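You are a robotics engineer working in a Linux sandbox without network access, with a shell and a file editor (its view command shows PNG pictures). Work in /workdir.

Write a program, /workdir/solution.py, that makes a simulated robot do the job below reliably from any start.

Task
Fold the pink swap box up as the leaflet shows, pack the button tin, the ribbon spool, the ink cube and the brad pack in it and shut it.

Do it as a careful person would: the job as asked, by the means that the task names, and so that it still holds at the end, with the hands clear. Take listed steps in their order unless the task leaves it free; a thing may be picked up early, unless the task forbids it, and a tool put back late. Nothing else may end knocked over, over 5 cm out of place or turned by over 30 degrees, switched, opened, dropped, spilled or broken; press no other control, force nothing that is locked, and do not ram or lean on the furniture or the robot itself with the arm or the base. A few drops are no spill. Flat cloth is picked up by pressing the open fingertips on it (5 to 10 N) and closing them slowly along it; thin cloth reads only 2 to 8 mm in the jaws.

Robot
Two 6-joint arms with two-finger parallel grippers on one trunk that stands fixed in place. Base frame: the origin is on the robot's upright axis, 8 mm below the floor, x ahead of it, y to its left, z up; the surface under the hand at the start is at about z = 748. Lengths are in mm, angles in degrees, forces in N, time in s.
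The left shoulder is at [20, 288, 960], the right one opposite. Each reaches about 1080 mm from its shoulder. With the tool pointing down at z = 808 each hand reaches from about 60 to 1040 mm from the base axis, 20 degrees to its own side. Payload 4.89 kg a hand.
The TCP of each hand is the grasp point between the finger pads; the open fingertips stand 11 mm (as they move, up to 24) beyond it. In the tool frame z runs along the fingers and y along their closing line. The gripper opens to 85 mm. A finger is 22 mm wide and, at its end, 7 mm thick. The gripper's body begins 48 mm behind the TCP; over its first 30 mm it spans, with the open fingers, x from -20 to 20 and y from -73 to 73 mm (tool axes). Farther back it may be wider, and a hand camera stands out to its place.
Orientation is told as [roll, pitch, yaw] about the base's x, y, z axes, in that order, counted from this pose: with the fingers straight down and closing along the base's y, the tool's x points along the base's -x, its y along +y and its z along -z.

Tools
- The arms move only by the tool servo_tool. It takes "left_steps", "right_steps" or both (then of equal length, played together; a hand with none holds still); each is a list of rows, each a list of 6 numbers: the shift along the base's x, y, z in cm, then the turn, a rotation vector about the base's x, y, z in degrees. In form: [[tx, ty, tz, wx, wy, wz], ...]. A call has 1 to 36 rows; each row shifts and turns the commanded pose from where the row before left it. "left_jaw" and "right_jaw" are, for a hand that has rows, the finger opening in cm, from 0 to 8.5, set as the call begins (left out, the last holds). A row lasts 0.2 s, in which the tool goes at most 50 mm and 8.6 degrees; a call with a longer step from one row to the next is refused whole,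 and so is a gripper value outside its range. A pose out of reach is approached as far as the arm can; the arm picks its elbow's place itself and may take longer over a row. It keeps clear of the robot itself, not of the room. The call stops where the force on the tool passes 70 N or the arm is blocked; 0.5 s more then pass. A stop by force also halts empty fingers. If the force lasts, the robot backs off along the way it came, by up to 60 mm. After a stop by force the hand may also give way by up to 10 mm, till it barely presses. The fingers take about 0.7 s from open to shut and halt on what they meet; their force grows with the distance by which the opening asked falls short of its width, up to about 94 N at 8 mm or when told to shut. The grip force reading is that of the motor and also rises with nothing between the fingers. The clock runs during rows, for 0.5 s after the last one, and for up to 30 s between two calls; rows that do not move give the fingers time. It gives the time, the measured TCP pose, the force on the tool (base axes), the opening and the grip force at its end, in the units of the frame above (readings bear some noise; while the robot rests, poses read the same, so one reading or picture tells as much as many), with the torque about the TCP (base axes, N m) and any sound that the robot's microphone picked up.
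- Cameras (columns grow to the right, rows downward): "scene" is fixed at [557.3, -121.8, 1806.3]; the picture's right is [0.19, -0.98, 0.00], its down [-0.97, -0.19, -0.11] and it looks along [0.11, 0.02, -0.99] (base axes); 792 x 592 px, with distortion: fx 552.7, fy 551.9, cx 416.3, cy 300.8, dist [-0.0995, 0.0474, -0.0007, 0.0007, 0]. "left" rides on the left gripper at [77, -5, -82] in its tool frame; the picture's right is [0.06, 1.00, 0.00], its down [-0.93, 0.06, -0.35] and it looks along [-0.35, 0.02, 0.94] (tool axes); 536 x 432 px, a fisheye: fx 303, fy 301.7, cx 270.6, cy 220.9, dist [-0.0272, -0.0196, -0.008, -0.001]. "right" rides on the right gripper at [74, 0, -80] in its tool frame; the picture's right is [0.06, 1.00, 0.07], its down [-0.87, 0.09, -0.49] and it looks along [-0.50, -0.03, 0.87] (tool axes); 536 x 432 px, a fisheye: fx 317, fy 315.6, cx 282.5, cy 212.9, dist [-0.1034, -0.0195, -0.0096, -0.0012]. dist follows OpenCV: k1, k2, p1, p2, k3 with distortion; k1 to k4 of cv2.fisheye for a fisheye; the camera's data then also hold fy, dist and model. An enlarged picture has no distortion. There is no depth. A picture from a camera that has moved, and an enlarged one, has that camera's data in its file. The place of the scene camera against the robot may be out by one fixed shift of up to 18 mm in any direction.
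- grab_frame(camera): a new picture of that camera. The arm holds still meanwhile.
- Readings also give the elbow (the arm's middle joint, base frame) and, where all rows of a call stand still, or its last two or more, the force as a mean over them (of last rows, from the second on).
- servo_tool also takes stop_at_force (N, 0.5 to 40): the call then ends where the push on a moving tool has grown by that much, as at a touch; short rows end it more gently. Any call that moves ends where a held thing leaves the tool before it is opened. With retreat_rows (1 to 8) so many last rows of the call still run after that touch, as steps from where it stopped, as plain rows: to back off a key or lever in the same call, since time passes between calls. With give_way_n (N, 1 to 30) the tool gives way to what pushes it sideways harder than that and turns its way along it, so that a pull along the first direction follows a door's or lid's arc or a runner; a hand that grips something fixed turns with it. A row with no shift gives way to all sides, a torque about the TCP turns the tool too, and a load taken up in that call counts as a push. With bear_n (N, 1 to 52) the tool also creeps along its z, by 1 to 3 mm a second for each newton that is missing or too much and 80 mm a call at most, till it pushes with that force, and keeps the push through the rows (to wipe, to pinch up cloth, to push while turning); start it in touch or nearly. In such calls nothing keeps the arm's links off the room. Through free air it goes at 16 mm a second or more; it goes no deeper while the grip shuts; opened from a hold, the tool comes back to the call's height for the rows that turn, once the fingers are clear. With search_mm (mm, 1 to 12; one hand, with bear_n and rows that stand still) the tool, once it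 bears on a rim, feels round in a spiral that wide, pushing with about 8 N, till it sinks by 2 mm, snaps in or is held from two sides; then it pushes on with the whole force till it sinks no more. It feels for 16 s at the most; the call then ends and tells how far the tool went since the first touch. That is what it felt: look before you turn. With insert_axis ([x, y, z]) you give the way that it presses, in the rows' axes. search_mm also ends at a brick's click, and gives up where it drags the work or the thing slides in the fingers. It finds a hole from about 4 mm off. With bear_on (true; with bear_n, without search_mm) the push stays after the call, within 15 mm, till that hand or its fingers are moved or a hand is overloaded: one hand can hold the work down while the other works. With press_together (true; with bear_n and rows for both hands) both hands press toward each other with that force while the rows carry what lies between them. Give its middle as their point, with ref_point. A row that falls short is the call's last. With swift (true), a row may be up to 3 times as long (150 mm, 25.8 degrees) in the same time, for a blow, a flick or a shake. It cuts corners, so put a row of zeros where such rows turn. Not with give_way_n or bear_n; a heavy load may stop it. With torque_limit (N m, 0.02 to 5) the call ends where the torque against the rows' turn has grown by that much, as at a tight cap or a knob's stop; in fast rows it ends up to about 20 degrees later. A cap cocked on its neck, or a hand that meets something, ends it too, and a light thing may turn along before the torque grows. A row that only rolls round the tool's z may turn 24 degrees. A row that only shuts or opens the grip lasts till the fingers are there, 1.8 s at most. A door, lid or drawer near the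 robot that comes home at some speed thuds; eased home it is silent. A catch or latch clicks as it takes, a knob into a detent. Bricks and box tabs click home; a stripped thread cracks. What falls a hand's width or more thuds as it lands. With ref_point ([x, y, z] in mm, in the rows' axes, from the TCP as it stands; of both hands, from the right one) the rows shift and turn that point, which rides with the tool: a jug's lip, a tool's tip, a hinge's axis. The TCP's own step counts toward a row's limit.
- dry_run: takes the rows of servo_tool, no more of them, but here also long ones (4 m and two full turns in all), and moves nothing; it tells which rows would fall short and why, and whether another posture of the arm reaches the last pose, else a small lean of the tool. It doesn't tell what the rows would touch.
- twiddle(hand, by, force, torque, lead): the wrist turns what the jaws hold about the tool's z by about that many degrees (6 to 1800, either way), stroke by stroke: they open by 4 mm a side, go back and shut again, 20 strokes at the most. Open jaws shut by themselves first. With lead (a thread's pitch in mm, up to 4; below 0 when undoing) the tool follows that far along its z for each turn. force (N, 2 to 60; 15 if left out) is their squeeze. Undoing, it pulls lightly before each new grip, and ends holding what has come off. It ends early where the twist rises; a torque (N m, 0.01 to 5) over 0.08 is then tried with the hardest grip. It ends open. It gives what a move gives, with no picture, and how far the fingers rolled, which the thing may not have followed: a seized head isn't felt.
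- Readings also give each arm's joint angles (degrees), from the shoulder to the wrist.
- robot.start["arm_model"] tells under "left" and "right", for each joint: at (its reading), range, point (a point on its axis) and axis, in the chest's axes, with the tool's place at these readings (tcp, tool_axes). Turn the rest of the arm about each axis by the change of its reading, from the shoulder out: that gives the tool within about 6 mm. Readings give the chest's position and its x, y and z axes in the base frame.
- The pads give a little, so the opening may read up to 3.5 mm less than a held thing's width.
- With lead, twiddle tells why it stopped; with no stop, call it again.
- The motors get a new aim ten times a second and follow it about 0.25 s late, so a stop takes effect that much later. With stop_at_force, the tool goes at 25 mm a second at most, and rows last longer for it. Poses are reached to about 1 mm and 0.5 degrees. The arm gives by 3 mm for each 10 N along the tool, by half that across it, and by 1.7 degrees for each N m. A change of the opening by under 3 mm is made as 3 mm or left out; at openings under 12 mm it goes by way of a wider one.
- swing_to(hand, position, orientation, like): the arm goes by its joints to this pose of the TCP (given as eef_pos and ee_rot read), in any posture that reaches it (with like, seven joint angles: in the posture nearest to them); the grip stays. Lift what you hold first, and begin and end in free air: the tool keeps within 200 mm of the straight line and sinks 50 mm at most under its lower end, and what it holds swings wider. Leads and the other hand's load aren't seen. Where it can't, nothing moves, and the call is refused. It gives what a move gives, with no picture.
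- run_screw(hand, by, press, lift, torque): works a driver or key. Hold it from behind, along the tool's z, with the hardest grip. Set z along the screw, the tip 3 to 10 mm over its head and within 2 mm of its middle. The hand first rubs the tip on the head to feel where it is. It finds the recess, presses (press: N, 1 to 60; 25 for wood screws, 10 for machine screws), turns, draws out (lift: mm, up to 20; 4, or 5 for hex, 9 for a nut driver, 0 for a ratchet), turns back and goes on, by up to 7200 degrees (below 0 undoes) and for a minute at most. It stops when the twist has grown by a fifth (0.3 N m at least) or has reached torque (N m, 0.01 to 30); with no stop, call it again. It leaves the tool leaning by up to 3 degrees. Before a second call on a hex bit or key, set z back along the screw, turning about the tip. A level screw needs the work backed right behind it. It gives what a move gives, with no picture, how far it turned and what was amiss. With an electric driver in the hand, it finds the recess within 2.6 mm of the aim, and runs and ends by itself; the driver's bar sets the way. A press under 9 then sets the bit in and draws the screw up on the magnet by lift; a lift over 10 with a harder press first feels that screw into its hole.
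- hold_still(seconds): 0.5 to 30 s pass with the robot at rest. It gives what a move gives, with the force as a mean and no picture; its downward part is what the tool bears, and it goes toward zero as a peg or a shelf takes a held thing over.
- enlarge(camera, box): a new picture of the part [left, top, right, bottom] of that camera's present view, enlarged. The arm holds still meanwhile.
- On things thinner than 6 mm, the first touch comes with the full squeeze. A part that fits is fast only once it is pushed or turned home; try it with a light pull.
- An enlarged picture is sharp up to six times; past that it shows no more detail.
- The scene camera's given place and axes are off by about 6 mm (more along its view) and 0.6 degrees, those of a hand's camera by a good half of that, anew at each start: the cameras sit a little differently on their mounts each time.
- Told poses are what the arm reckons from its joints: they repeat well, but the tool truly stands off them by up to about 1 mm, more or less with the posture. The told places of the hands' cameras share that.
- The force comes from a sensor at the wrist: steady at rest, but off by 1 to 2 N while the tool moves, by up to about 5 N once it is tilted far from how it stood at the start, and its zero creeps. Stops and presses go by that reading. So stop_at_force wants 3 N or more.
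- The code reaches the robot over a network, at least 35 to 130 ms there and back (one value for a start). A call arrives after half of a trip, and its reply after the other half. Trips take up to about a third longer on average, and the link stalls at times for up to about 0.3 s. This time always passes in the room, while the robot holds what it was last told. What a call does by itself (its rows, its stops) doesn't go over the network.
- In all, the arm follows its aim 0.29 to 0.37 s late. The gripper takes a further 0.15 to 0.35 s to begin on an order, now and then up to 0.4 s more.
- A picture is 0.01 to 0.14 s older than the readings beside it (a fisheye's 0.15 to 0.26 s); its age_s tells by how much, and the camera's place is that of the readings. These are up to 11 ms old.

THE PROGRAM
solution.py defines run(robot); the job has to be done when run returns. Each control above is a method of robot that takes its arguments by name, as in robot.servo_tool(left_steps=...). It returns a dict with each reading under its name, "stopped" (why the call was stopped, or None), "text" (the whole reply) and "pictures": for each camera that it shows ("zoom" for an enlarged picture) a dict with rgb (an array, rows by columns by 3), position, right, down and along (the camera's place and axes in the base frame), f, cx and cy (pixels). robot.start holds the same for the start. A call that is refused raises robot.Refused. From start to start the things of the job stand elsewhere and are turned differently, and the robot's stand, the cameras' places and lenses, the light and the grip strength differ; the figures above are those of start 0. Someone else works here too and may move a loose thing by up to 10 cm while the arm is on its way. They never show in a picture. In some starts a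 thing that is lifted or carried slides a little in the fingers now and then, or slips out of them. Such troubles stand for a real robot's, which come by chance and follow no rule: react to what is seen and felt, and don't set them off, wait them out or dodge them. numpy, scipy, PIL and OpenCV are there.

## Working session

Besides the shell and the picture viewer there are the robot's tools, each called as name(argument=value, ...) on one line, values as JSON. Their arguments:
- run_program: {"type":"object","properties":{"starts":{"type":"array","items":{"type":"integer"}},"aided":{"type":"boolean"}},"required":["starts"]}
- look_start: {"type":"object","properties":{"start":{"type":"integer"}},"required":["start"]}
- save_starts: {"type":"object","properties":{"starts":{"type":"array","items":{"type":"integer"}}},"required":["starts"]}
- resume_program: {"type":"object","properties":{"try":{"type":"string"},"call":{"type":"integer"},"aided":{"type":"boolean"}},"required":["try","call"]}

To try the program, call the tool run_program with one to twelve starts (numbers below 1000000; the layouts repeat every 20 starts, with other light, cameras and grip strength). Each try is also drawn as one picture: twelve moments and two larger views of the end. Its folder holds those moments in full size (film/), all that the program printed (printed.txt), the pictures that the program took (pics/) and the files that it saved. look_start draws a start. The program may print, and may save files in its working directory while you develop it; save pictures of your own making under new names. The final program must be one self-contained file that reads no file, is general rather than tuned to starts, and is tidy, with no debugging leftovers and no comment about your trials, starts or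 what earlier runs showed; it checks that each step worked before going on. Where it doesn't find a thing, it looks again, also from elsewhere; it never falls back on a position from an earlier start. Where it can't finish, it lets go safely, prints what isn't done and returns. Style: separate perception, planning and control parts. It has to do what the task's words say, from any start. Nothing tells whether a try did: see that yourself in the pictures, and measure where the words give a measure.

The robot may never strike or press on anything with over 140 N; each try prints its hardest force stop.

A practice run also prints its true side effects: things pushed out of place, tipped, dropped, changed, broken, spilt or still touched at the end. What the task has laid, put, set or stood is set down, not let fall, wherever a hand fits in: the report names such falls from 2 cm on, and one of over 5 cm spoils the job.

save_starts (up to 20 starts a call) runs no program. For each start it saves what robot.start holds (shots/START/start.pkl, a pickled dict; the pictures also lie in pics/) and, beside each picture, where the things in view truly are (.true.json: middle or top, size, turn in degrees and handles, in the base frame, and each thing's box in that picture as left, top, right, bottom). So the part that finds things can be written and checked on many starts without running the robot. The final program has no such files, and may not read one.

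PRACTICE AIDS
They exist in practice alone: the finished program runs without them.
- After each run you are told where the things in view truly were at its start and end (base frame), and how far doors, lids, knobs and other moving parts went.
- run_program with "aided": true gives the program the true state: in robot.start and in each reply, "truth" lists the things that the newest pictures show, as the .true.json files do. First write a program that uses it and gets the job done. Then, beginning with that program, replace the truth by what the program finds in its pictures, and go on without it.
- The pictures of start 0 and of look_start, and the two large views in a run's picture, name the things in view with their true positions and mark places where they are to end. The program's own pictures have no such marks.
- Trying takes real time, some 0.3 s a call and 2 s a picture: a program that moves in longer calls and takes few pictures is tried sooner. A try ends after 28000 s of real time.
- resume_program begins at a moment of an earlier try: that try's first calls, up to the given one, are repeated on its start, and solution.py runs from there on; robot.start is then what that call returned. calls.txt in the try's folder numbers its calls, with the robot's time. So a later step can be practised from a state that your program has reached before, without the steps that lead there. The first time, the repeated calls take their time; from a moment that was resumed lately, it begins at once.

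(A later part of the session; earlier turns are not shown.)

View /workdir/dev/m.png

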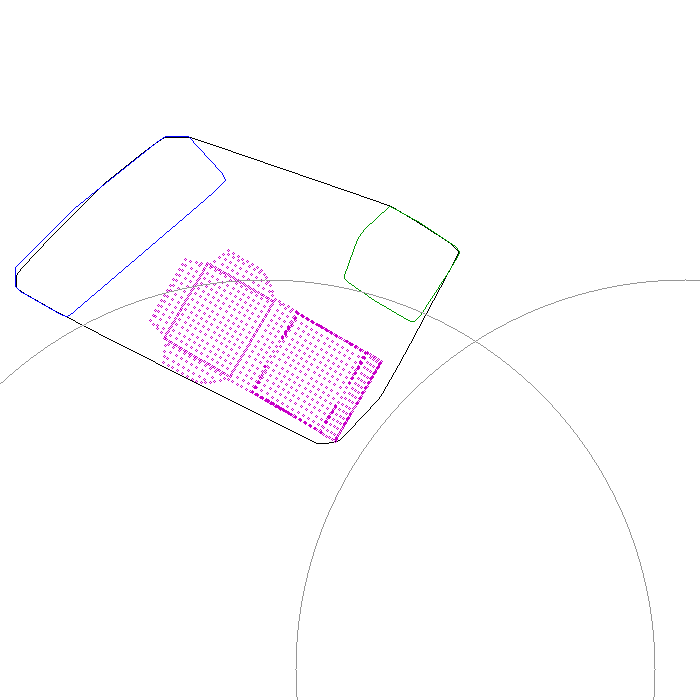

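```bash
cd /workdir && wc -l src/* && cat src/60_job.py
```

```text
   112 src/00_head.py
   215 src/10_models.py
   103 src/20_see.py
   250 src/21_seebox.py
   143 src/22_seethings.py
   395 src/30_routes.py
   314 src/40_plan.py
   221 src/50_rig.py
    41 src/55_eyes.py
   517 src/60_job.py
  2311 total
# ======================================================================================
# The job
# ======================================================================================

WORK_AREA = 650.0, 0.0, 745.0
TRIES = 6
ANY_FOLD = range(0, 126, 2)
SIDEWAYS = -45, 0, 45, 135, 180, 225
FRONT_AT_REST = {"front wall": 50.0, "wall top": 38.0}
SPRUNG = {"front wall": range(0, 64, 4), "wall top": range(0, 60, 4)}
LID_SCAN = {"back wall": range(0, 94, 3), "lid": range(-2, 100, 3)}


class Bench:
    """What is known of the things on the table, kept up to date by looking."""

    def __init__(self, rig, planner):
        self.rig, self.planner, self.eyes = rig, planner, Eyes(rig)
        self.box, self.settled = Box(*WORK_AREA, 0.0), {"inner wall"}
        self.leaflet, self.items = None, {}

    @property
    def table(self):
        return self.box.place[2]

    def go(self, goals):
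        self.rig.travel(goals, dict.fromkeys(goals, OPEN))

    def park(self, aside=210.0):
        self.go({hand: self.planner.park(hand, self.table, aside) for hand in HANDS})

    def pictures(self, points, margin=45.0, hands=HANDS, back=190.0, height=295.0):
        """Views of some points from the scene camera and from the hands' lookouts."""
        self.go({hand: self.planner.home(hand, self.box.place, back, height) for hand in hands})
        around = (points[::5, None] + circle(margin)).reshape(-1, 3)
        return [self.eyes.grab(camera, around) for camera in ("scene", *hands)]

    def align(self, box, views, doubt):
        """Fit the flat box and the cameras' mounts; doubt is how far off the table's height may be."""
        self.eyes.learn_colours(box, views)
        return BoxFit(box, views, height=doubt, mounts=self.eyes.mounts).run((20, 14, 8, 5, 3, 3))

    def find_blank(self, doubt, views=()):
        """Search the table for the flat box; new pictures are taken with the arms out of the way."""
        for aside in (320.0, 210.0, ASIDE):
            if not views:
                self.park(aside)
                views = [self.eyes.grab(camera) for camera in self.eyes.mounts]
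            self.eyes.mounts.update({camera: np.zeros(6) for camera in self.eyes.mounts})
            scene = [view for view in views if view.camera == "scene"]
            box = self.align(search_box(self.box, scene, 450, range(0, 360, 4)), views, doubt)
            if agreement(box, views) > SURE:
                self.box = box
                return
            views = ()
        raise Trouble("the flat box is not to be seen")

    def calibrate(self, doubt, *yaws):
        """Learn how the cameras sit, from views of the blank; one hand also looks down at each yaw."""
        for _ in range(3):
            hand, views = self.planner.nearest(self.box.place), self.pictures(self.box.points())
            for yaw in yaws:
                self.go({hand: self.planner.overhead(hand, self.box.place, yaw),
                         OTHER[hand]: self.planner.home(OTHER[hand], self.box.place, 330)})
                views.append(self.eyes.grab(hand))
            box = self.align(self.box, views, doubt)
            if min(agreement(box, [view]) for view in views) > SURE:
                self.box = box
                return
            self.find_blank(doubt)
        raise Trouble("the cameras do not agree on where the box is")

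    def look(self, *scans, hands=HANDS, back=190.0):
        """Measure the box anew, from farther off if the first pictures do not show it."""
        extremes = [{name: angles[end] for ranges in scans for name, angles in ranges.items()}
                    for end in (0, -1)]
        points = np.vstack([self.box.folded(folds).points() for folds in ({}, *extremes)])
        for farther, margin in ((0, 45.0), (90, 150.0), (200, 200.0)):
            views = self.pictures(points, margin, hands, back + farther, 295 + farther / 3)
            found = track_box(self.box, views, scans, self.settled)
            if found:
                self.box = found
                return views
        raise Trouble("the box is not to be seen")

    def glance(self, hands):
        """A last look from where the hands are; gives the small correction that it calls for."""
        views, before = [self.eyes.grab(hand) for hand in hands], self.box.pose
        bent = [name for name, fold in self.box.folds.items() if abs(fold) > 10 and name not in self.settled]
        found = BoxFit(self.box, views, bent).run((5, 3))
        if agreement(found, views) < 0.35 or np.abs(found.place - self.box.place).max() > 5:
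            raise Blocked("the box is no longer where it was")
        self.box.place = found.place
        return found.pose @ inverse(before)

    def spot(self, name, view, centre, half):
        """Look for a supply about a place, and note where it is."""
        level = CARD if self.in_box(centre) else BOARD
        item = find_item(view, name, np.array([*centre[:2], self.table + level]), half)
        if item:
            self.items[name] = item
        return item

    def in_box(self, place):
        return bool(on_panel("base", carry(inverse(self.box.pose), place[:3])))

    def packed(self, name):
        return np.linalg.norm(self.items[name].place - slot(self.box, name)[:3, 3]) < 15

    def haunts(self, name):
        """Where to look for a supply: from where it was to the box, else by the others, else anywhere."""
        if name in self.items:
            last, box = self.items[name].place, self.box.place[:3]
            return (last, 190), ((last + box) / 2, np.linalg.norm(last - box) / 2 + 200)
        if self.items:
            return [(item.place, 190) for item in self.items.values()]
        return [] if SUPPLIES[name].round else [(self.box.place, 600)]

    def survey(self, *names):
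        """Find the leaflet and these supplies, from various sides if need be; gives the scene view."""
        for aside in (210.0, ASIDE, 320.0):
            self.park(aside)
            scene = self.eyes.grab("scene")
            if self.leaflet is None:
                self.leaflet = find_leaflet(scene, self.box)
            for view in itertools.chain([scene], map(self.eyes.grab, HANDS)):
                names = [name for name in names
                         if not any(self.spot(name, view, *haunt) for haunt in self.haunts(name))]
                if self.leaflet is not None and not names:
                    return scene
        raise Trouble("the leaflet or one of the supplies is not to be seen")


class Job:
    def __init__(self, robot):
        self.rig = Rig(robot)
        self.planner = Planner(self.rig.arms)
        self.bench = Bench(self.rig, self.planner)
        self.sides, self.unsure = SIDES, []

    @property
    def box(self):
        return self.bench.box

    def expect(self, folds):
        self.bench.box = self.box.folded({name: folds[name] for name in folds.keys() - self.bench.settled})

    def steps(self):
        """Each step with its name; a step is given its count of earlier tries and tells if it is done."""
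        yield "find the box", self.get_ready
        yield "raise one side", functools.partial(self.raise_side, 0)
        yield "raise the other side", functools.partial(self.raise_side, 1)
        for ear in EARS:
            yield f"fold in the {ear}", functools.partial(self.fold_ear, ear)
        for side in SIDES:
            yield f"square the {side}", functools.partial(self.square_side, side)
        yield "raise the front wall", self.raise_front
        yield "lock the front wall over the ears", self.lock_front
        yield "raise the back wall", self.raise_back
        yield "fold the lid's wings and flap", self.shape_lid
        for name in SUPPLIES:
            yield f"pack the {name}", functools.partial(self.pack, name)
        yield "shut the box", self.shut

    def attempt(self, step):
        reason = "it did not come out right"
        for tries in range(TRIES):
            try:
                if step(tries):
                    return
            except Blocked as hitch:
                reason = str(hitch)
                self.rig.withdraw(self.bench.table)
                self.bench.look(*self.unsure)
        raise Trouble(reason)

    # ---- moves that several steps share

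    def tap(self, spot, force):
        """Press a fingertip on a spot given in the box's axes; tells how high it is felt to lie."""
        hand, spot = self.planner.nearest(self.box.place), carry(self.box.pose, spot)
        pose = self.planner.overhead(hand, spot, 0, fingertip(0))
        self.rig.travel({hand: above(pose, HOVER), OTHER[hand]: self.planner.home(OTHER[hand], spot, 330)},
                        {hand: 0.0})
        self.rig.press(hand, pose, force)
        height = self.rig.pose(hand)[2, 3] - fingertip(0)
        self.rig.move({hand: [above(pose, 5), above(pose, HOVER)]})
        return height

    def make_room(self, edge, *choices):
        """Slide the box, if need be, to where a panel's edge lies free and some routes are in reach."""
        move = self.planner.roomier(self.box, [edge], choices)
        routes = either_way(slide_routes(self.box, move))
        if not (move.any() and routes):
            return
        homes = {hand: self.planner.home(hand, self.box.place, 330) for hand in HANDS}
        score, hand, route, _ = max((self.planner.beside(self.box, routes, hand, homes[OTHER[hand]])
                                     for hand in HANDS), key=lambda stage: stage.score)
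        if score > 0:
            self.bench.go({**homes, hand: route["near"].poses[0]})
            self.rig.follow(hand, corrected(route, self.bench.glance(HANDS)))
            self.bench.box = self.box.moved(*move[:2])
            self.bench.look()

    def take_places(self, stage):
        """One hand comes to the start of its route and the other over its hold; both are then put right."""
        if stage.score < CRAMPED:
            raise Blocked("the arms have no room for it")
        worker, holder, first = stage.worker, OTHER[stage.worker], next(iter(stage.route.values()))
        self.rig.travel({worker: first.poses[0], holder: hover(stage.hold)},
                        {worker: first.gap, holder: 0.0})
        correction = self.bench.glance(HANDS)
        return stage._replace(route=corrected(stage.route, correction), hold=correction @ stage.hold)

    def pin(self, stage, force=34.0):
        self.rig.press(OTHER[stage.worker], stage.hold, force)

    def release(self, stage):
        self.rig.move({OTHER[stage.worker]: [above(stage.hold, 8), hover(stage.hold)]})

    def plan(self, routes, *passing):
        """The best way to run one of the routes while the box's panels pass through the given folds."""
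        holds, keep_off = base_holds(self.box), swept(self.box, *passing)
        return self.planner.pair(self.box, either_way(routes), holds, keep_off)

    def work(self, routes, *passing):
        """Run one of the routes on the pinned box, which is braced against any push on its edge."""
        stage = self.take_places(self.plan(routes, *passing))
        self.pin(stage)
        if "slide" in stage.route:
            push, _ = difference(stage.route["land"].poses[0], stage.route["slide"].poses[0])
            self.rig.brace(OTHER[stage.worker], 36.0 * Z + 5.0 * unit(push))
        self.rig.follow(stage.worker, stage.route)
        self.release(stage)

    def check(self, folds):
        self.expect(folds)
        self.bench.look(*self.unsure)
        return self.box.folds

    # ---- the steps

    def get_ready(self, tries):
        self.bench.find_blank(10.0, [] if tries else list(self.bench.eyes.first.values()))
        self.bench.calibrate(10.0)
        self.box.place[2] = self.tap(CARD * Z, 16.0) - CARD
        self.bench.calibrate(0.3, -85, 85)
        scene = self.bench.survey(*reversed(SUPPLIES))
        self.bench.look()
        outlines = self.bench.leaflet, find_board(scene, self.box, self.bench.items.values())
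        self.planner.furnish(self.box, *outlines, find_table(scene, self.box, outlines))
        self.sides = sorted(SIDES, key=self.handiness, reverse=True)
        return True

    def handiness(self, side):
        """How easily a side can be raised with the box where it is."""
        routes = list(side_routes(self.box, side, 167, 0.0))
        move = self.planner.roomier(self.box, [side], [routes])
        return min(self.plan(routes, {side: 160}).score, 20) - np.linalg.norm(move) / 15

    def raise_side(self, index, tries):
        side = self.sides[index]
        ears = family([side])[1:]
        self.unsure = [{side: ANY_FOLD}] + [{ear: range(-60, 40, 2)} for ear in ears]
        again = self.box.folds[side] > 60
        self.make_room(side, side_routes(self.box, side, 167, 0.0))
        self.work(side_routes(self.box, side, 167 + 3 * again, 6.0 + 4 * again), {side: 90}, {side: 160})
        return self.check({side: 93.0, **dict.fromkeys(ears, -40.0)})[side] > 88

    def fold_ear(self, ear, tries):
        self.unsure = [{ear: ANY_FOLD}]
        bend = 157 + 5 * (self.box.folds[ear] > 60)
        self.work(ear_routes(self.box, ear, bend), *({ear: fold} for fold in (90, 120, bend)))
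        return self.check({ear: 89.0, PANELS[ear].parent: 85.0})[ear] > 85 - tries

    def square_side(self, side, tries):
        self.unsure = []
        if self.box.folds[side] < 89:
            self.work(side_routes(self.box, side, 99, 3.0))
            self.check({side: 90.0})
        return self.box.folds[side] > 86.5

    def raise_front(self, tries):
        self.unsure = [SPRUNG]
        raised = self.box.folded(FRONT_AT_REST)
        self.make_room("inner wall", front_raise_routes(self.box), front_lock_routes(raised))
        self.work(front_raise_routes(self.box), {"front wall": 90}, {"front wall": 90, "wall top": 80})
        return self.check(FRONT_AT_REST)["front wall"] > 35

    def lock_front(self, tries):
        self.bench.settled.clear()
        if tries and self.box.folds["front wall"] < 65:
            self.bench.look({**SPRUNG, "inner wall": range(0, 72, 8)})
        self.unsure = [dict(zip(FRONT, (range(38, 96, 4), range(30, 96, 12), range(0, 100, 8))))]
        keep_off = swept(self.box, *(dict(zip(FRONT, (90, 90, fold))) for fold in (0, 45)))
        routes, holds = either_way(front_lock_routes(self.box)), base_holds(self.box, SIDEWAYS)
        stage = self.take_places(self.planner.pair(self.box, routes, holds, keep_off, sequel=tab_press))
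        self.pin(stage, 23.0)
        worker, helper = stage.worker, OTHER[stage.worker]
        self.rig.follow(worker, stage.route, "near", "roll", "turn")
        try:
            self.seat_tabs(stage)
        finally:
            self.rig.move({helper: [above(self.rig.aims[helper], 15), hover(self.rig.aims[helper])]})
            self.rig.follow(worker, stage.route, "open", "leave")
        locked = dict.fromkeys(FRONT, 90.0)
        if self.check(locked)["front wall"] < 84 or ("click" not in self.rig.heard and tries < 2):
            return False
        self.expect({**locked, **dict.fromkeys(SIDES + EARS[::2], 90.0)})
        self.bench.settled.update(TRAY)
        return True

    def seat_tabs(self, stage):
        """One hand squeezes the doubled wall flat, and eases its grip once the other bears on the top."""
        worker, helper, press = stage.worker, OTHER[stage.worker], tab_press(self.box, stage.hold)
        self.rig.relax(helper, 5.0)
        for _ in range(3):
            self.rig.follow(worker, stage.route, "clasp", "rock")
            if self.rig.gap(worker) < 4 * CARD:
                break
        else:
            raise Blocked("the tabs wedge on the base")
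        self.rig.move({helper: [above(stage.hold, 75), above(press, 20)]})
        for force in (32.0, 39.0, 46.0):
            self.rig.follow(worker, stage.route, "squeeze")
            self.rig.press(helper, press, force)
            self.rig.follow(worker, stage.route, "ease")
            if "click" in self.rig.heard:
                return self.rig.jaws(worker, 16.0, 3)
            self.rig.move({helper: [above(press, 10)]})

    def raise_back(self, tries):
        """An ear that stands out over the wall would hold it down, so it is folded in again first."""
        for ear in EARS[1::2]:
            if self.box.folds[ear] < 85:
                self.fold_ear(ear, tries)
        self.unsure = [{"back wall": range(0, 64, 2), "lid": range(-4, 50, 2)}]
        self.make_room("flap", back_routes(self.box))
        self.work(back_routes(self.box), {"back wall": 85, "lid": 15})
        self.check(LID_AT_REST)
        return self.box.reach("flap")[1] > 60

    def spin(self, hand, panel):
        pose = self.rig.aims[hand]
        score, move, yaw = self.planner.spin(panel, self.box, hand, pose)
        if score < 2 * CRAMPED:
            raise Blocked(f"the arms have no room to fold the {panel}")
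        self.rig.follow(hand, {"spin": spin_leg(self.box, pose, yaw, move)})
        self.bench.box = self.box.moved(*move[:2], yaw)

    def shape_lid(self, tries):
        """One hand holds the lid upright and turns the box so that the other can get at each wing."""
        self.unsure = [LID_SCAN] + [{name: ANY_FOLD} for name in (*WINGS, "flap")]
        if self.box.folds["flap"] < 40:
            self.expect({wing: 0.0 for wing in WINGS if self.box.folds[wing] < 80})
            hand = self.take_lid()
            try:
                self.look_past(hand)
                for wing in WINGS:
                    self.fold_wing(hand, wing)
            except Blocked:
                self.rig.withdraw(self.bench.table, [OTHER[hand]])
                self.rig.follow(hand, lid_release_route(self.box, self.rig.aims[hand]))
                raise
            self.fold_flap(hand)
        return self.check({**LID_AT_REST, "flap": 66.0})["flap"] >= 40

    def take_lid(self):
        """Pinch the upright lid, and pull the back wall square with it so that its crease is set.

        The wall is then let back to where its springs balance, with its foot just off the table.
        """
        stage = self.take_places(self.planner.lid_stage(self.box))
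        hand, held, eased = stage.worker, lid_raised(self.box, 90), balanced(self.box)
        self.pin(stage)
        self.rig.follow(hand, stage.route)
        if self.rig.gap(hand) < 1.0:
            raise Blocked("the fingers missed the lid")
        top = self.rig.tow(hand, wall_arc(held, self.rig.aims[hand], 90), 5.0)
        self.rig.wait(4.0)
        back = wall_arc(lid_upright(held, 90), above(top, 3), eased.folds["back wall"])
        self.rig.move({hand: back}, stride=8.0)
        self.release(stage)
        self.bench.box = eased
        return hand

    def look_past(self, hand, *scans):
        """Look with the free hand; the lid stands upright in the other, which tells how the back wall leans.

        From one side it can only be told whether a wing is folded at all.
        """
        about = {name: round(self.box.folds[name]) for name in UPRIGHT}
        nearby = {name: range(fold - 21, fold + 22, 3) for name, fold in about.items()}
        self.bench.look(nearby, *scans, hands=[OTHER[hand]], back=330)
        out = carry(inverse(self.box.hinge("back wall")), self.rig.pose(hand)[:3, 3])[0]
        wall = np.degrees(np.arccos(np.clip(out / PANELS["back wall"].length, 0, 0.95)))
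        self.bench.box = lid_upright(self.box, wall)
        self.expect({wing: 90.0 * (self.box.folds[wing] > 45) for wing in WINGS})

    def fold_wing(self, hand, wing):
        worker = OTHER[hand]
        for _ in range(2):
            if self.box.folds[wing]:
                break
            self.spin(hand, wing)
            route = self.planner.wing_stage(wing, self.box, hand, self.rig.aims[hand]).route
            self.rig.travel({worker: route["near"].poses[0]}, {worker: 0.0})
            self.rig.follow(worker, route)
            self.expect({wing: 91.0})
            self.look_past(hand, {wing: ANY_FOLD})
        if not self.box.folds[wing]:
            raise Blocked(f"the {wing} does not stay folded")

    def fold_flap(self, hand):
        self.spin(hand, "flap")
        self.look_past(hand)
        stage = self.planner.flap_stage(self.box, hand, self.rig.aims[hand])
        self.rig.travel({OTHER[hand]: hover(stage.hold)}, {OTHER[hand]: 0.0})
        self.pin(stage)
        self.rig.follow(hand, stage.route)
        self.release(stage)

    def pack(self, name, tries):
        self.unsure = []
        self.planner.admit_to_board()
        if tries:
            self.bench.survey(name)
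            if self.bench.packed(name):
                return True
        hand, route = self.hover_over(name)
        start, take = route["take"].poses
        self.rig.move({hand: [route["near"].poses[-1], start, start]}, {hand: route["take"].gap})
        if self.rig.lower(hand, take, 6.0):
            raise Blocked(f"the fingers met something on their way down to the {name}")
        self.rig.grip(hand, SUPPLIES[name].width)
        try:
            self.rig.move({hand: route["carry"].poses})
            self.bench.glance(HANDS)
        except Blocked:
            self.rig.retrace(hand, route["carry"].poses)
            self.rig.set_down(hand, take)
            raise
        self.rig.set_down(hand, *route["put"].poses)
        self.rig.follow(hand, route, "leave")
        self.bench.spot(name, self.bench.eyes.grab(hand), slot(self.box, name)[:3, 3], 40)
        return self.bench.packed(name)

    def peer(self, hand, pose, item):
        self.rig.move({hand: [pose] * 2})
        return self.bench.spot(item.name, self.bench.eyes.grab(hand), item.place, 140)

    def hover_over(self, name):
        """Bring a hand over a supply and look again, till it is seen to lie still."""
        for _ in range(4):
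            item = self.bench.items[name]
            others = [other for other in self.bench.items.values() if other is not item]
            score, hand, route, _ = self.planner.fetch(self.box, item, others)
            if score < -25:
                raise Blocked(f"no hand can get at the {name}")
            self.bench.go({hand: route["near"].poses[0],
                           OTHER[hand]: self.planner.park(OTHER[hand], self.bench.table, ASIDE)})
            high, low = route["near"].poses
            seen = self.peer(hand, low, item) or self.peer(hand, high, item)
            if seen is None:
                raise Blocked(f"the {name} is no longer where it was")
            period = 90 if SUPPLIES[name].width == SUPPLIES[name].length else 180
            twist = (seen.yaw - item.yaw + period / 2) % period - period / 2
            if np.linalg.norm(seen.place - item.place) < 10 and abs(twist) < 12:
                correction = shift(*seen.place) @ turn(Z, twist) @ shift(*-item.place)
                route["carry"].poses[0] = correction @ route["carry"].poses[0]
                return hand, {**route, **corrected({"take": route["take"]}, correction)}
        raise Blocked(f"the {name} does not lie still")

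    def shut(self, tries):
        self.unsure = [LID_SCAN]
        self.bench.settled.update((*WINGS, "flap"))
        self.bench.look()
        if self.box.folds["back wall"] + self.box.folds["lid"] < 150:
            self.tuck_lid_in()
        else:
            self.tap((0, -52, 53), 20.0)
        self.rig.wait(3.0)
        self.expect({"back wall": 88.0, "lid": 94.0})
        views = self.bench.look(LID_SCAN)
        folds = self.box.folds
        if folds["back wall"] > 75 and folds["lid"] > 65:
            folds["back wall"] = 88.0
            folds["lid"] = lid_fold(self.box, views)
        return folds["back wall"] + folds["lid"] > 178

    def tuck_lid_in(self):
        """One hand brings the lid over; the other first backs the box, then leads the flap in."""
        stage = self.take_places(self.planner.shut_stage(self.box))
        lid, tuck = stage.route, tuck_route(self.box, stage.hold)
        worker, helper = stage.worker, OTHER[stage.worker]
        self.rig.move({helper: [above(stage.hold, height) for height in (8, 2, -3.5)]})
        self.rig.follow(worker, lid, *itertools.takewhile(lambda name: name != "enter", lid))
        self.rig.follow(helper, tuck, "near", "bend")
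        self.rig.play({worker: lid["enter"].poses, helper: tuck["enter"].poses}, stop_at_force=25.0)
        self.rig.follow(helper, tuck, "away")
        self.rig.follow(worker, lid, "down")
        self.rig.follow(helper, tuck, "press")
        self.rig.follow(worker, lid, "leave")
        self.rig.follow(helper, tuck, "leave")


def run(robot):
    job = Job(robot)
    steps_left = list(job.steps())
    try:
        while steps_left:
            job.attempt(steps_left[0][1])
            steps_left.pop(0)
        print("The box is folded, packed and shut.")
    except (Trouble, Blocked, robot.Refused) as trouble:
        job.rig.withdraw(job.bench.table)
        print(f"Stopped: {trouble}. Not done: " + "; ".join(name for name, _ in steps_left) + ".")
```

```bash
cd /workdir && cat src/40_plan.py
```

```text
# ======================================================================================
# Planning: which hand does what, and in which posture
# ======================================================================================

Stage = namedtuple("Stage", "score worker route hold")
NO_STAGE = Stage(-np.inf, None, None, None)
AMPLE, CRAMPED = 40.0, -12.0
HOVER = 100.0
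ASIDE = 440.0


def flipped(route):
    return {name: leg._replace(poses=[pose @ turn(Z, 180) for pose in leg.poses])
            for name, leg in route.items()}


def corrected(route, correction):
    return {name: leg._replace(poses=[correction @ pose for pose in leg.poses])
            for name, leg in route.items()}


def either_way(routes):
    return [variant for route in routes for variant in (route, flipped(route))]


def hover(hold):
    return behind(above(hold, 15), HOVER)


def poses_of(route):
    return np.array([pose for leg in route.values() for pose in leg.poses])


def swept(box, *passing):
    """Points of the card above the table, as it stands and as it passes through some folds."""
    return np.vstack([box.folded(folds).raised_points() for folds in ({}, *passing)])


def apart(centres, radii, others, other_radii):
    """For each set of balls (sets x balls x 3), its distance from the other balls."""
    gaps = np.full(len(centres), np.inf)
    for radius in np.unique(other_radii):
        tree = cKDTree(others[..., other_radii == radius, :].reshape(-1, 3))
        near = tree.query(centres, distance_upper_bound=radius + radii.max() + 2 * AMPLE)[0]
        gaps = np.minimum(gaps, (near - radii - radius).reshape(len(centres), -1).min(axis=1))
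    return gaps


def comfort(*margins):
    """One score from several margins: mainly the worst, which is below 0 if the plan fails."""
    margins = np.array(np.broadcast_arrays(*margins), float)
    shortfall = np.maximum(2 * AMPLE - margins, 0).mean(axis=0)
    return np.minimum(margins.min(axis=0), AMPLE) - 0.05 * shortfall


def stagger(arms, tracks):
    """The clearance between two moving arms, and by how many rows the right should lag for it."""
    (left, radii), (right, _) = (arms[hand].balls(tracks[hand], 60.0) for hand in HANDS)
    gaps = np.array([apart(right, radii, balls, radii) for balls in left])
    rows = np.arange(-len(right), len(left) + len(right))

    def clearance(lag):
        passing = gaps[np.clip(rows, 0, len(left) - 1), np.clip(rows - lag, 0, len(right) - 1)]
        return min(passing.min(), 30) - abs(lag) / 10

    return max((clearance(lag), lag) for lag in range(-len(right), len(left) + 1))


class Planner:
    def __init__(self, arms):
        self.arms = arms
        self.leaflet = self.obstacles = self.outlines = self.ground = self.aisle = None

    def furnish(self, box, leaflet, board, ground):
        """Take note of the leaflet, which leans back from its foot, the loaded board and the table.

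        There may be a wall beside the table, so the arms should not swing out much beyond these.
        """
        foot, rim = (at_height(along_outline(outline, 12.0), box.place[2]) for outline in (leaflet, board))
        slope = Z + 0.45 * unit(foot.mean(axis=0) * (1, 1, 0))
        self.leaflet = np.vstack([foot + height * slope for height in range(0, 300, 12)])
        self.obstacles = cKDTree(np.vstack([self.leaflet, rim + 15 * Z]))
        self.outlines = [(leaflet, 35.0), (board, 0.0)]
        self.ground = ground
        self.aisle = min(ground[:, 1].min() - 130, -590), max(ground[:, 1].max() + 130, 590)

    def admit_to_board(self):
        self.obstacles = cKDTree(self.leaflet)

    def park(self, hand, table, aside=210.0):
        """A pose near the trunk, out of the scene camera's way."""
        return shift(400, aside * self.arms[hand].mirror[1], table + 310) @ tilt(15, 180) @ DOWN

    def home(self, hand, place, back=190.0, height=295.0):
        """A pose above everything on the table from which the hand's camera looks at a place."""
        arm = self.arms[hand]
        way = arm.shoulder[:2] - place[:2]
        stand = shift(max(back, np.linalg.norm(way) - 780), -50 * arm.mirror[1], height)
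        poses = (shift(*place[:3]) @ turn(Z, atan2(way[1], way[0]) - aside * arm.mirror[1]) @ stand
                 for aside in range(0, 181, 5))
        pose = next(pose for pose in poses if np.linalg.norm(pose[:2, 3] - arm.shoulder[:2]) > 330)
        if abs(pose[1, 3]) > 470 and back > 200:
            return self.home(hand, place, back - 20, height)
        return pose @ tilt(15) @ turn(Z, 180) @ DOWN

    def nearest(self, place):
        return min(HANDS, key=lambda hand: np.linalg.norm(self.arms[hand].shoulder - place[:3]))

    def overhead(self, hand, place, yaw, height=230.0):
        """An upright pose over a place; at yaw 0 the camera is on the shoulder's side."""
        way = place[:2] - self.arms[hand].shoulder[:2]
        return shift(*place[:3]) @ shift(z=height) @ turn(Z, atan2(way[1], way[0]) + yaw) @ DOWN

    def room(self, centres, radii, table):
        """How far each set of balls keeps from the obstacles, the aisle's sides and the table top."""
        things = self.obstacles.query(centres, distance_upper_bound=200)[0] - radii
        sides = np.minimum(centres[..., 1] - self.aisle[0], self.aisle[1] - centres[..., 1]) - radii
        height = (centres[..., 2] - radii - table)[..., FINGER_BALLS:]
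        margins = 2 * things, AMPLE + sides / 2, 4 * height
        return np.min([margin.reshape(len(centres), -1).min(axis=1) for margin in margins], axis=0)

    def judge(self, hand, route, table):
        """A route's margins to the arm's limits and to the room, and the balls that it sweeps."""
        arm, poses = self.arms[hand], poses_of(route)
        parts = [arm.balls(leg.poses, leg.gap) for leg in route.values()]
        centres, radii = np.vstack([centres for centres, _ in parts]), parts[0][1]
        return 2 * arm.ease(poses), self.room(centres[None], radii, table)[0], centres, radii

    def pair(self, box, routes, holds, keep_off, workers=HANDS, sequel=None):
        """The best way for one hand to run one of the routes while the other takes one of the holds.

        sequel(box, hold) gives a pose that the holding hand must be able to take next.
        """
        best = NO_STAGE
        later = [[sequel(box, hold) for hold in holds]] if sequel else []
        paths = np.stack([hover(holds), (hover(holds) + holds) / 2, holds, *later], axis=1)
        card = cKDTree(keep_off)
        for worker in workers:
            arm = self.arms[OTHER[worker]]
            centres, radii = arm.balls(paths, 0.0)
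            ease, room = 2 * arm.ease(paths), self.room(centres, radii, box.place[2])
            to_card = card.query(centres[:, :3, :HAND_BALLS], distance_upper_bound=90)[0]
            free = 3 * (to_card - radii[:HAND_BALLS]).min(axis=(1, 2))
            usable = np.argsort(-comfort(ease, room, free))[:400]
            for route in routes:
                reach, space, track, sizes = self.judge(worker, route, box.place[2])
                if min(reach, space) < best.score:
                    continue
                gaps = apart(centres[usable, 2:], radii, track, sizes)
                gaps = np.minimum(gaps, apart(centres[usable, :2], radii, track[[0, 1, -1]], sizes))
                scores = comfort(reach, space, ease[usable], room[usable], free[usable], gaps)
                scores -= 20 * (1 + holds[usable, 2, 2])
                if scores.max() > best.score + 2:
                    stage = Stage(scores.max(), worker, route, holds[usable[scores.argmax()]])
                    stage = stage._replace(score=min(stage.score, 10 + self.crossing(box, stage)))
                    best = max(best, stage, key=lambda option: option.score)
        return best

    def crossing(self, box, stage):
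        """The clearance between the arms on their ways from their lookouts to a stage and back."""
        clearances = []
        for pose in poses_of(stage.route)[[0, -1]]:
            goals = {stage.worker: pose, OTHER[stage.worker]: hover(stage.hold)}
            tracks = {hand: [self.home(hand, box.place)] for hand in HANDS}
            for hand, track in tracks.items():
                track += self.arms[hand].glide(track[0], goals[hand], 7)
            clearances.append(stagger(self.arms, tracks)[0])
        return min(clearances)

    def beside(self, box, routes, worker, other):
        """The best of the routes for one hand while the other stands at a given pose."""
        centres, radii = self.arms[OTHER[worker]].balls([other], 0.0)
        stages = []
        for route in routes:
            reach, space, track, sizes = self.judge(worker, route, box.place[2])
            score = comfort(reach, space, apart(centres, radii, track, sizes)[0])
            stages.append(Stage(score, worker, route, None))
        return max(stages, key=lambda stage: stage.score)

    def passage(self, box, hand, goal, other):
        """The margin of a hand's way in to a goal, past the box and the other hand."""
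        arm = self.arms[hand]
        centres, radii = arm.balls(arm.glide(self.home(hand, box.place, 330), goal, 12), 30.0)
        card = (cKDTree(box.points()).query(centres)[0] - radii).min()
        return 15 + 2 * min(card, apart(*self.arms[OTHER[hand]].balls([other], 0.0), centres, radii)[0])

    def wing_stage(self, wing, box, hand, pose):
        return self.beside(box, either_way(wing_routes(box, wing)), OTHER[hand], pose)

    def flap_stage(self, box, hand, pose):
        return self.pair(box, list(flap_routes(box, pose)), base_holds(box), box.raised_points(), [hand])

    def shut_stage(self, box):
        return self.pair(box, either_way(shut_routes(box)), wall_holds(box), np.zeros((0, 3)))

    def margins(self, panel, box, hand, pose):
        """The margins for folding a wing or the flap while a hand at this pose holds the lid.

        The box stays as it stands for the flap, so it must suit the packing and the shutting too.
        """
        if panel in WINGS:
            stage = self.wing_stage(panel, box, hand, pose)
            yield stage.score
            yield self.passage(box, OTHER[hand], stage.route["near"].poses[0], pose)
        else:
            rest = lid_raised(box, 40).folded({"flap": 66.0})
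            yield self.card_room(rest)
            stage = self.flap_stage(box, hand, pose)
            yield stage.score
            yield self.passage(box, OTHER[hand], hover(stage.hold), pose)
            yield self.shut_stage(rest).score

    def spin(self, panel, box, hand, pose):
        """The shift and turn of the held box that suit the folding of a panel best, with their score."""
        move, best = self.roomier(box, radius=170.0), (-np.inf, 0)
        for yaw in sorted(range(-300, 301, 15), key=abs):
            leg, cost = spin_leg(box, pose, yaw, move), abs(yaw) / 40
            reach, space, _, _ = self.judge(hand, {"spin": leg}, box.place[2])
            score = min(15 + reach, space, AMPLE)
            if reach <= 0 or score - cost <= best[0]:
                continue
            for margin in self.margins(panel, box.moved(*move[:2], yaw), hand, leg.poses[-1]):
                score = min(score, margin)
                if score - cost <= best[0]:
                    break
            best = max(best, (score - cost, yaw))
        return best[0], move, best[1]

    def lid_stage(self, box):
        """The best way to take hold of the lid, in view of the folds to be made with that grip."""
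        keep_off, holds, held = swept(box, UPRIGHT), base_holds(box), balanced(box)
        panels = [wing for wing in WINGS if box.folds[wing] < 45] + ["flap"]
        stages = [self.pair(box, [route], holds, keep_off, [hand])
                  for route in either_way(lid_routes(box)) for hand in HANDS]
        stages.sort(key=lambda stage: -stage.score)
        easing = held.sheet("lid") @ inverse(lid_raised(box, 90).sheet("lid"))
        best, outlook = stages[0], -np.inf
        for stage in stages:
            if stage.route is None:
                break
            pose = easing @ stage.route["pinch"].poses[0]
            score = min(stage.score, AMPLE / 2)
            for panel in panels:
                if score > outlook:
                    score = min(score, self.spin(panel, held, stage.worker, pose)[0])
            if score > outlook:
                best, outlook = stage, score
        return best

    def card_room(self, box):
        """The margin by which the open box keeps off the leaflet and from over the supplies."""
        points, (board, _) = box.raised_points(), self.outlines[-1]
        return min(2 * (self.obstacles.query(points)[0].min() - 8), outside(board, points).min() - 25)

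    def roomier(self, box, edges=(), choices=(), radius=125.0):
        """The shift of the box that leaves room round it and at some panels' edges.

        It also brings one route out of each of the choices within a hand's reach.
        """
        moves = level_grid(np.zeros(3), 210, 15).reshape(-1, 3)
        moves = moves[(outside(self.ground, box.place[:3] + moves) < -60) | ~moves.any(axis=1)]
        zones = np.vstack([carry(box.hinge(name), circle(1.0) * (25, 50, 0) + (PANELS[name].length + 8) * X)
                           for name in edges] + [carry(box.pose, circle(radius))])
        card, places = box.points()[::2], box.place[:3] + moves
        margins = [(-outside(self.ground, places) - 45) / 2]
        for outline, keep in self.outlines:
            margins.append(2 * (outside(outline, zones + moves[:, None]).min(axis=1) - keep))
            now = min(outside(outline, card).min(), 12.0)
            passing = [outside(outline, card + part * moves[:, None]).min(axis=1)
                       for part in (0.2, 0.4, 0.7, 1.0)]
            margins.append(AMPLE + 10 * np.minimum(np.min(passing, axis=0) - now + 1, 0))
        strain = 0.0
        for arm in self.arms.values():
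            far = np.linalg.norm((places - arm.shoulder)[:, :2], axis=1)
            near = np.linalg.norm((zones + moves[:, None] - arm.shoulder)[..., :2], axis=-1).min(axis=1)
            strain += np.maximum(far - 780, 0) + np.maximum(390 - near, 0)
        shifts = np.array([shift(*move) for move in moves])[:, None]
        for routes in choices:
            margins.append(np.max([1.5 * arm.ease(shifts @ poses_of(route))
                                   for route in either_way(routes) for arm in self.arms.values()], axis=0))
        effort = np.linalg.norm(moves, axis=1) / 8 + 4 * moves.any(axis=1)
        return moves[np.argmax(comfort(*margins) - strain / 3 - effort)]

    def fetch(self, box, item, others):
        """The best way to carry a supply into the box, low over whatever lies between."""
        things = np.vstack([box.raised_points()] + [item_points(other) for other in others])
        near, plan = cKDTree(things), cKDTree(things[:, :2])
        width, best = SUPPLIES[item.name].width, NO_STAGE
        fingers = [(x, side * (width / 2 + y), 12) for x in (-8, 0, 8) for y in (10, 15) for side in (-1, 1)]
        for (take, put), hand in itertools.product(grips(box, item), HANDS):
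            cost = 150 * (1 + take[2, 2]) + 6 * (hand != self.nearest(item.place))
            if AMPLE - cost <= best.score or self.arms[hand].ease([[take], [put]]).min() < 0:
                continue
            way = [take] + self.arms[hand].glide(take, put, int(np.linalg.norm((put - take)[:3, 3]) / 25) + 3)
            under = plan.query_ball_point([pose[:2, 3] for pose in way], 80.0)
            way = [above(pose, (things[k, 2] - item.place[2]).max(initial=10) + 10 + take[2, 3] - pose[2, 3])
                   for pose, k in zip(way, under)]
            high = shift(*(50 * unit(self.arms[hand].shoulder - take[:3, 3]) + 80 * Z))
            route = {"near": Leg([high @ behind(take, HOVER), behind(take, HOVER)], OPEN),
                     "take": Leg([behind(take, 30), take], width + 18),
                     "carry": Leg(way, width),
                     "put": Leg([put], width),
                     "leave": Leg([behind(put, HOVER), high @ behind(put, HOVER)], OPEN)}
            reach, space, track, sizes = self.judge(hand, route, box.place[2])
            body = 3 * (near.query(track, distance_upper_bound=120)[0] - sizes)[:, FINGER_BALLS:].min()
            gap = 4 * (near.query(carry(take, fingers))[0].min() - 5)
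            parked = self.arms[OTHER[hand]].balls([self.park(OTHER[hand], box.place[2], ASIDE)], OPEN)
            cost += np.linalg.norm(difference(take, put)[1]) / 40
            score = comfort(reach, space, body, gap, apart(*parked, track, sizes)[0]) - cost
            if score > best.score:
                best = Stage(score, hand, route, None)
        return best
```

```bash
cd /workdir && cat src/50_rig.py
```

```text
# ======================================================================================
# Control: the robot
# ======================================================================================

class Rig:
    """Moves the hands through poses and keeps the newest readings."""

    ROWS = 36
    GIVE = 0.4
    CLEAR = 280.0

    def __init__(self, robot):
        self.robot, self.now, self.heard = robot, robot.start, ""
        self.arms = {hand: Arm(hand, robot.start) for hand in HANDS}
        self.aims = {hand: self.pose(hand) for hand in HANDS}

    def pose(self, hand):
        pose = shift(*self.now[hand + "_eef_pos"])
        pose[:3, :3] = Rotation.from_euler("xyz", self.now[hand + "_ee_rot"], degrees=True).as_matrix()
        return pose @ DOWN

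    def force(self, hand):
        return np.array(self.now[hand + "_ft_force"], float)

    def gap(self, hand):
        return float(self.now[hand + "_opening"])

    def balls(self):
        parts = [self.arms[hand].balls(self.pose(hand), self.gap(hand)) for hand in HANDS]
        return np.vstack([centres for centres, _ in parts]), np.hstack([radii for _, radii in parts])

    def note(self, reply):
        self.now = reply
        self.heard += "".join(line for line in reply["text"].splitlines() if "heard" in line)

    def wait(self, seconds):
        self.note(self.robot.hold_still(seconds=seconds))

    def play(self, tracks, jaws=None, **options):
        """Run one row for each pose."""
        jaws = {hand + "_jaw": gap / 10 for hand, gap in (jaws or {}).items()}
        count = max(map(len, tracks.values()))
        tracks = {hand: track + track[-1:] * (count - len(track)) for hand, track in tracks.items()}
        done = 0
        while done < count:
            part = {hand: [self.aims[hand]] + track[done:done + self.ROWS]
                    for hand, track in tracks.items()}
            rows = {hand + "_steps": [[*(move / 10).tolist(), *spin.tolist()]
                                      for move, spin in map(difference, poses, poses[1:])]
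                    for hand, poses in part.items()}
            self.note(self.robot.servo_tool(**rows, **jaws, **options))
            stopped, short = self.now["stopped"], "out of reach" in self.now["text"]
            if stopped or short:
                return self.recover(stopped, {hand: track[done:] for hand, track in tracks.items()})
            self.aims.update({hand: poses[-1] for hand, poses in part.items()})
            done += self.ROWS

    def recover(self, stopped, tracks):
        """A call also ends when a panel slips off the fingers; then the rest of it is still run."""
        rest = {hand: [self.aims[hand]] for hand in HANDS}
        for hand in HANDS:
            load = self.force(hand) * (np.linalg.norm(self.force(hand)) > 8)
            self.aims[hand] = shift(*(-self.GIVE * load)) @ self.pose(hand)
        if "left the tool" not in self.now["text"]:
            raise Blocked(stopped or "a pose was out of reach")
        row = re.search(r"stopped in row (\d+)", self.now["text"])
        for hand, track in tracks.items():
            rest[hand] = track[min(int(row[1]) if row else self.ROWS, len(track)) - 1:]
        self.move(rest)

    def move(self, paths, jaws=None, stride=45.0, swing=8.0, **options):
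        """Lead each hand through its poses, by at most stride mm and swing degrees a row."""
        tracks = {}
        for hand, path in paths.items():
            tracks[hand] = []
            for start, end in zip([self.aims[hand], *path], path):
                move, spin = difference(start, end)
                count = int(max(np.linalg.norm(move) / stride, np.linalg.norm(spin) / swing)) + 1
                for k in np.arange(1, count + 1) / count:
                    pose = turn(spin, k) @ start
                    pose[:3, 3] = start[:3, 3] + k * move
                    tracks[hand].append(pose)
        self.play(tracks, jaws, **options)

    def travel(self, goals, jaws=None, swift=True):
        """Go through free air, then take the measured poses as the commanded ones."""
        stride, swing = (70.0, 16.0) if swift else (40.0, 7.0)
        tracks = {}
        for hand, goal in goals.items():
            way = [self.aims[hand]] + self.arms[hand].glide(self.aims[hand], goal, 12)
            longest = np.linalg.norm(list(map(difference, way, way[1:])), axis=-1).max(axis=0)
            count = int(12 * (longest / (stride, swing)).max()) + 1
            tracks[hand] = self.arms[hand].glide(self.aims[hand], goal, count) + [goal]
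        if len(tracks) == 2:
            _, lag = stagger(self.arms, {hand: [self.aims[hand]] + tracks[hand] for hand in HANDS})
            for hand, delay in zip(HANDS, (-lag, lag)):
                tracks[hand] = [self.aims[hand]] * delay + tracks[hand]
        self.play(tracks, jaws, **({"swift": True} if swift else {}))
        for hand in goals:
            self.aims[hand] = self.pose(hand)

    def jaws(self, hand, gap, rows=2):
        self.play({hand: [self.aims[hand]] * rows}, {hand: gap})

    def feel(self, hand, way, unloaded, push):
        """Inch along a way till the hand pushes about as hard as wanted; gives the shift made."""
        start = self.aims[hand]
        for _ in range(2):
            missing = push - (unloaded - self.force(hand)) @ way
            if abs(missing) > 1.5:
                self.move({hand: [shift(*(way * np.clip(0.6 * missing, -2, 2))) @ self.aims[hand]] * 2})
        if (unloaded - self.force(hand)) @ way < 1.0:
            self.move({hand: [start]})
        return (self.aims[hand] - start)[:3, 3]

    def follow(self, hand, route, *names):
        """Run the named legs of a route, or all of them."""
        offset = np.zeros(3)
        for leg in (route[name] for name in names or route):
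            start, unloaded = self.aims[hand], self.force(hand)
            poses = [shift(*offset) @ pose for pose in leg.poses]
            guard = {"stop_at_force": leg.limit} if leg.limit else {}
            self.move({hand: poses}, {hand: leg.gap}, leg.stride, leg.swing, **guard)
            if leg.push:
                offset += self.feel(hand, unit((poses[-1] - start)[:3, 3]), unloaded, leg.push)
            if leg.dwell:
                self.wait(leg.dwell)

    def loaded(self, pose, force):
        """The aim that pushes straight down at a pose; the arm gives twice as much along the tool."""
        along = pose[:3, 2]
        return shift(*(-self.GIVE * force * unit(Z + along[2] * along))) @ pose

    def press(self, hand, pose, force):
        """Come down on something and bear on it by the arm's own springiness."""
        unloaded, load = self.force(hand), force
        rising = [self.loaded(pose, push) for push in (5, force / 2, force, force)]
        self.move({hand: [above(pose, 8), above(pose, 3), *rising]}, {hand: 0.0})
        for _ in range(2):
            missing = force - (self.force(hand) - unloaded)[2]
            if missing > 0.2 * force:
                load += 1.2 * min(missing, force / 2)
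                self.move({hand: [self.loaded(pose, load)] * 2})
        if not 0.4 * force < (self.force(hand) - unloaded)[2] < force + 25:
            raise Blocked("the holding hand did not meet the card where it was seen")

    def brace(self, hand, force):
        """Shift the load of a hand that bears on something, till it feels this force."""
        for _ in range(2):
            missing = force - self.force(hand)
            if np.linalg.norm(missing) > 3.0:
                self.move({hand: [shift(*(-self.GIVE * missing)) @ self.aims[hand]] * 2})

    def tow(self, hand, way, force):
        """Follow a way as much higher or lower as keeps up an upward pull; gives its true end."""
        unloaded, lift = self.force(hand), self.GIVE * force
        for pose in way + way[-1:]:
            self.move({hand: [above(pose, lift)] * 2}, stride=8.0)
            lift += self.GIVE * np.clip(force - (unloaded - self.force(hand))[2], -10, force)
        return above(way[-1], lift - self.GIVE * force)

    def relax(self, hand, force):
        """Bear on only lightly."""
        spring = (self.pose(hand) - self.aims[hand])[:3, 3]
        self.move({hand: [self.loaded(shift(*spring) @ self.aims[hand], force)]})

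    def lower(self, hand, pose, force):
        """Go slowly toward a pose; tells whether a touch ended the move."""
        try:
            self.play({hand: [pose]}, stop_at_force=force)
        except Blocked:
            return True
        return False

    def holding(self, hand, force=8.0):
        return self.now[hand + "_grasp_force"] > force

    def bite(self, hand, gap):
        """The jaws make no small changes, so they come to a gap from a wider one."""
        self.jaws(hand, self.gap(hand) + 4, 1)
        self.jaws(hand, gap, 3)

    def grip(self, hand, width):
        """Feel for the thing's true width, then squeeze no harder than is needed; a pack would crush."""
        for gap in np.arange(1.08 * width, 0.85 * width, -0.6):
            self.bite(hand, gap)
            if self.holding(hand, 0.8):
                break
        for gap in self.gap(hand) - np.arange(2.7, 10.0, 1.4):
            self.bite(hand, gap)
            if self.holding(hand, 11.0):
                break
        if not self.holding(hand):
            raise Blocked("the fingers closed on nothing")

    def retrace(self, hand, way):
        """Go back along the part of a way that the hand has come."""
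        reached = np.linalg.norm((np.array(way) - self.aims[hand])[:, :3, 3], axis=1).argmin()
        self.move({hand: way[reached::-1]})

    def set_down(self, hand, pose):
        """Lower what the hand holds till it stands, let go and draw the fingers off it."""
        if not self.holding(hand):
            raise Blocked("the thing slipped out of the fingers")
        self.move({hand: [above(pose, 14)]}, stride=20.0)
        self.lower(hand, above(pose, -5), 4.0)
        self.jaws(hand, self.gap(hand) + 8, 3)
        self.move({hand: [behind(pose, 20), behind(pose, 65)]})

    def withdraw(self, table, hands=HANDS):
        """Let go of any card, back off and rise; a hand that pins the box down goes last."""
        for hand in sorted(hands, key=lambda hand: self.force(hand)[2]):
            height = self.aims[hand][2, 3] - table
            if height < self.CLEAR:
                with contextlib.suppress(Blocked):
                    self.jaws(hand, OPEN if height > 120 else min(self.gap(hand) + 14, OPEN), 3)
                    clear = behind(self.aims[hand], 90)
                    rise = max(table + self.CLEAR - clear[2, 3], 0)
                    self.move({hand: [clear, above(clear, rise)]}, stride=25.0)
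```

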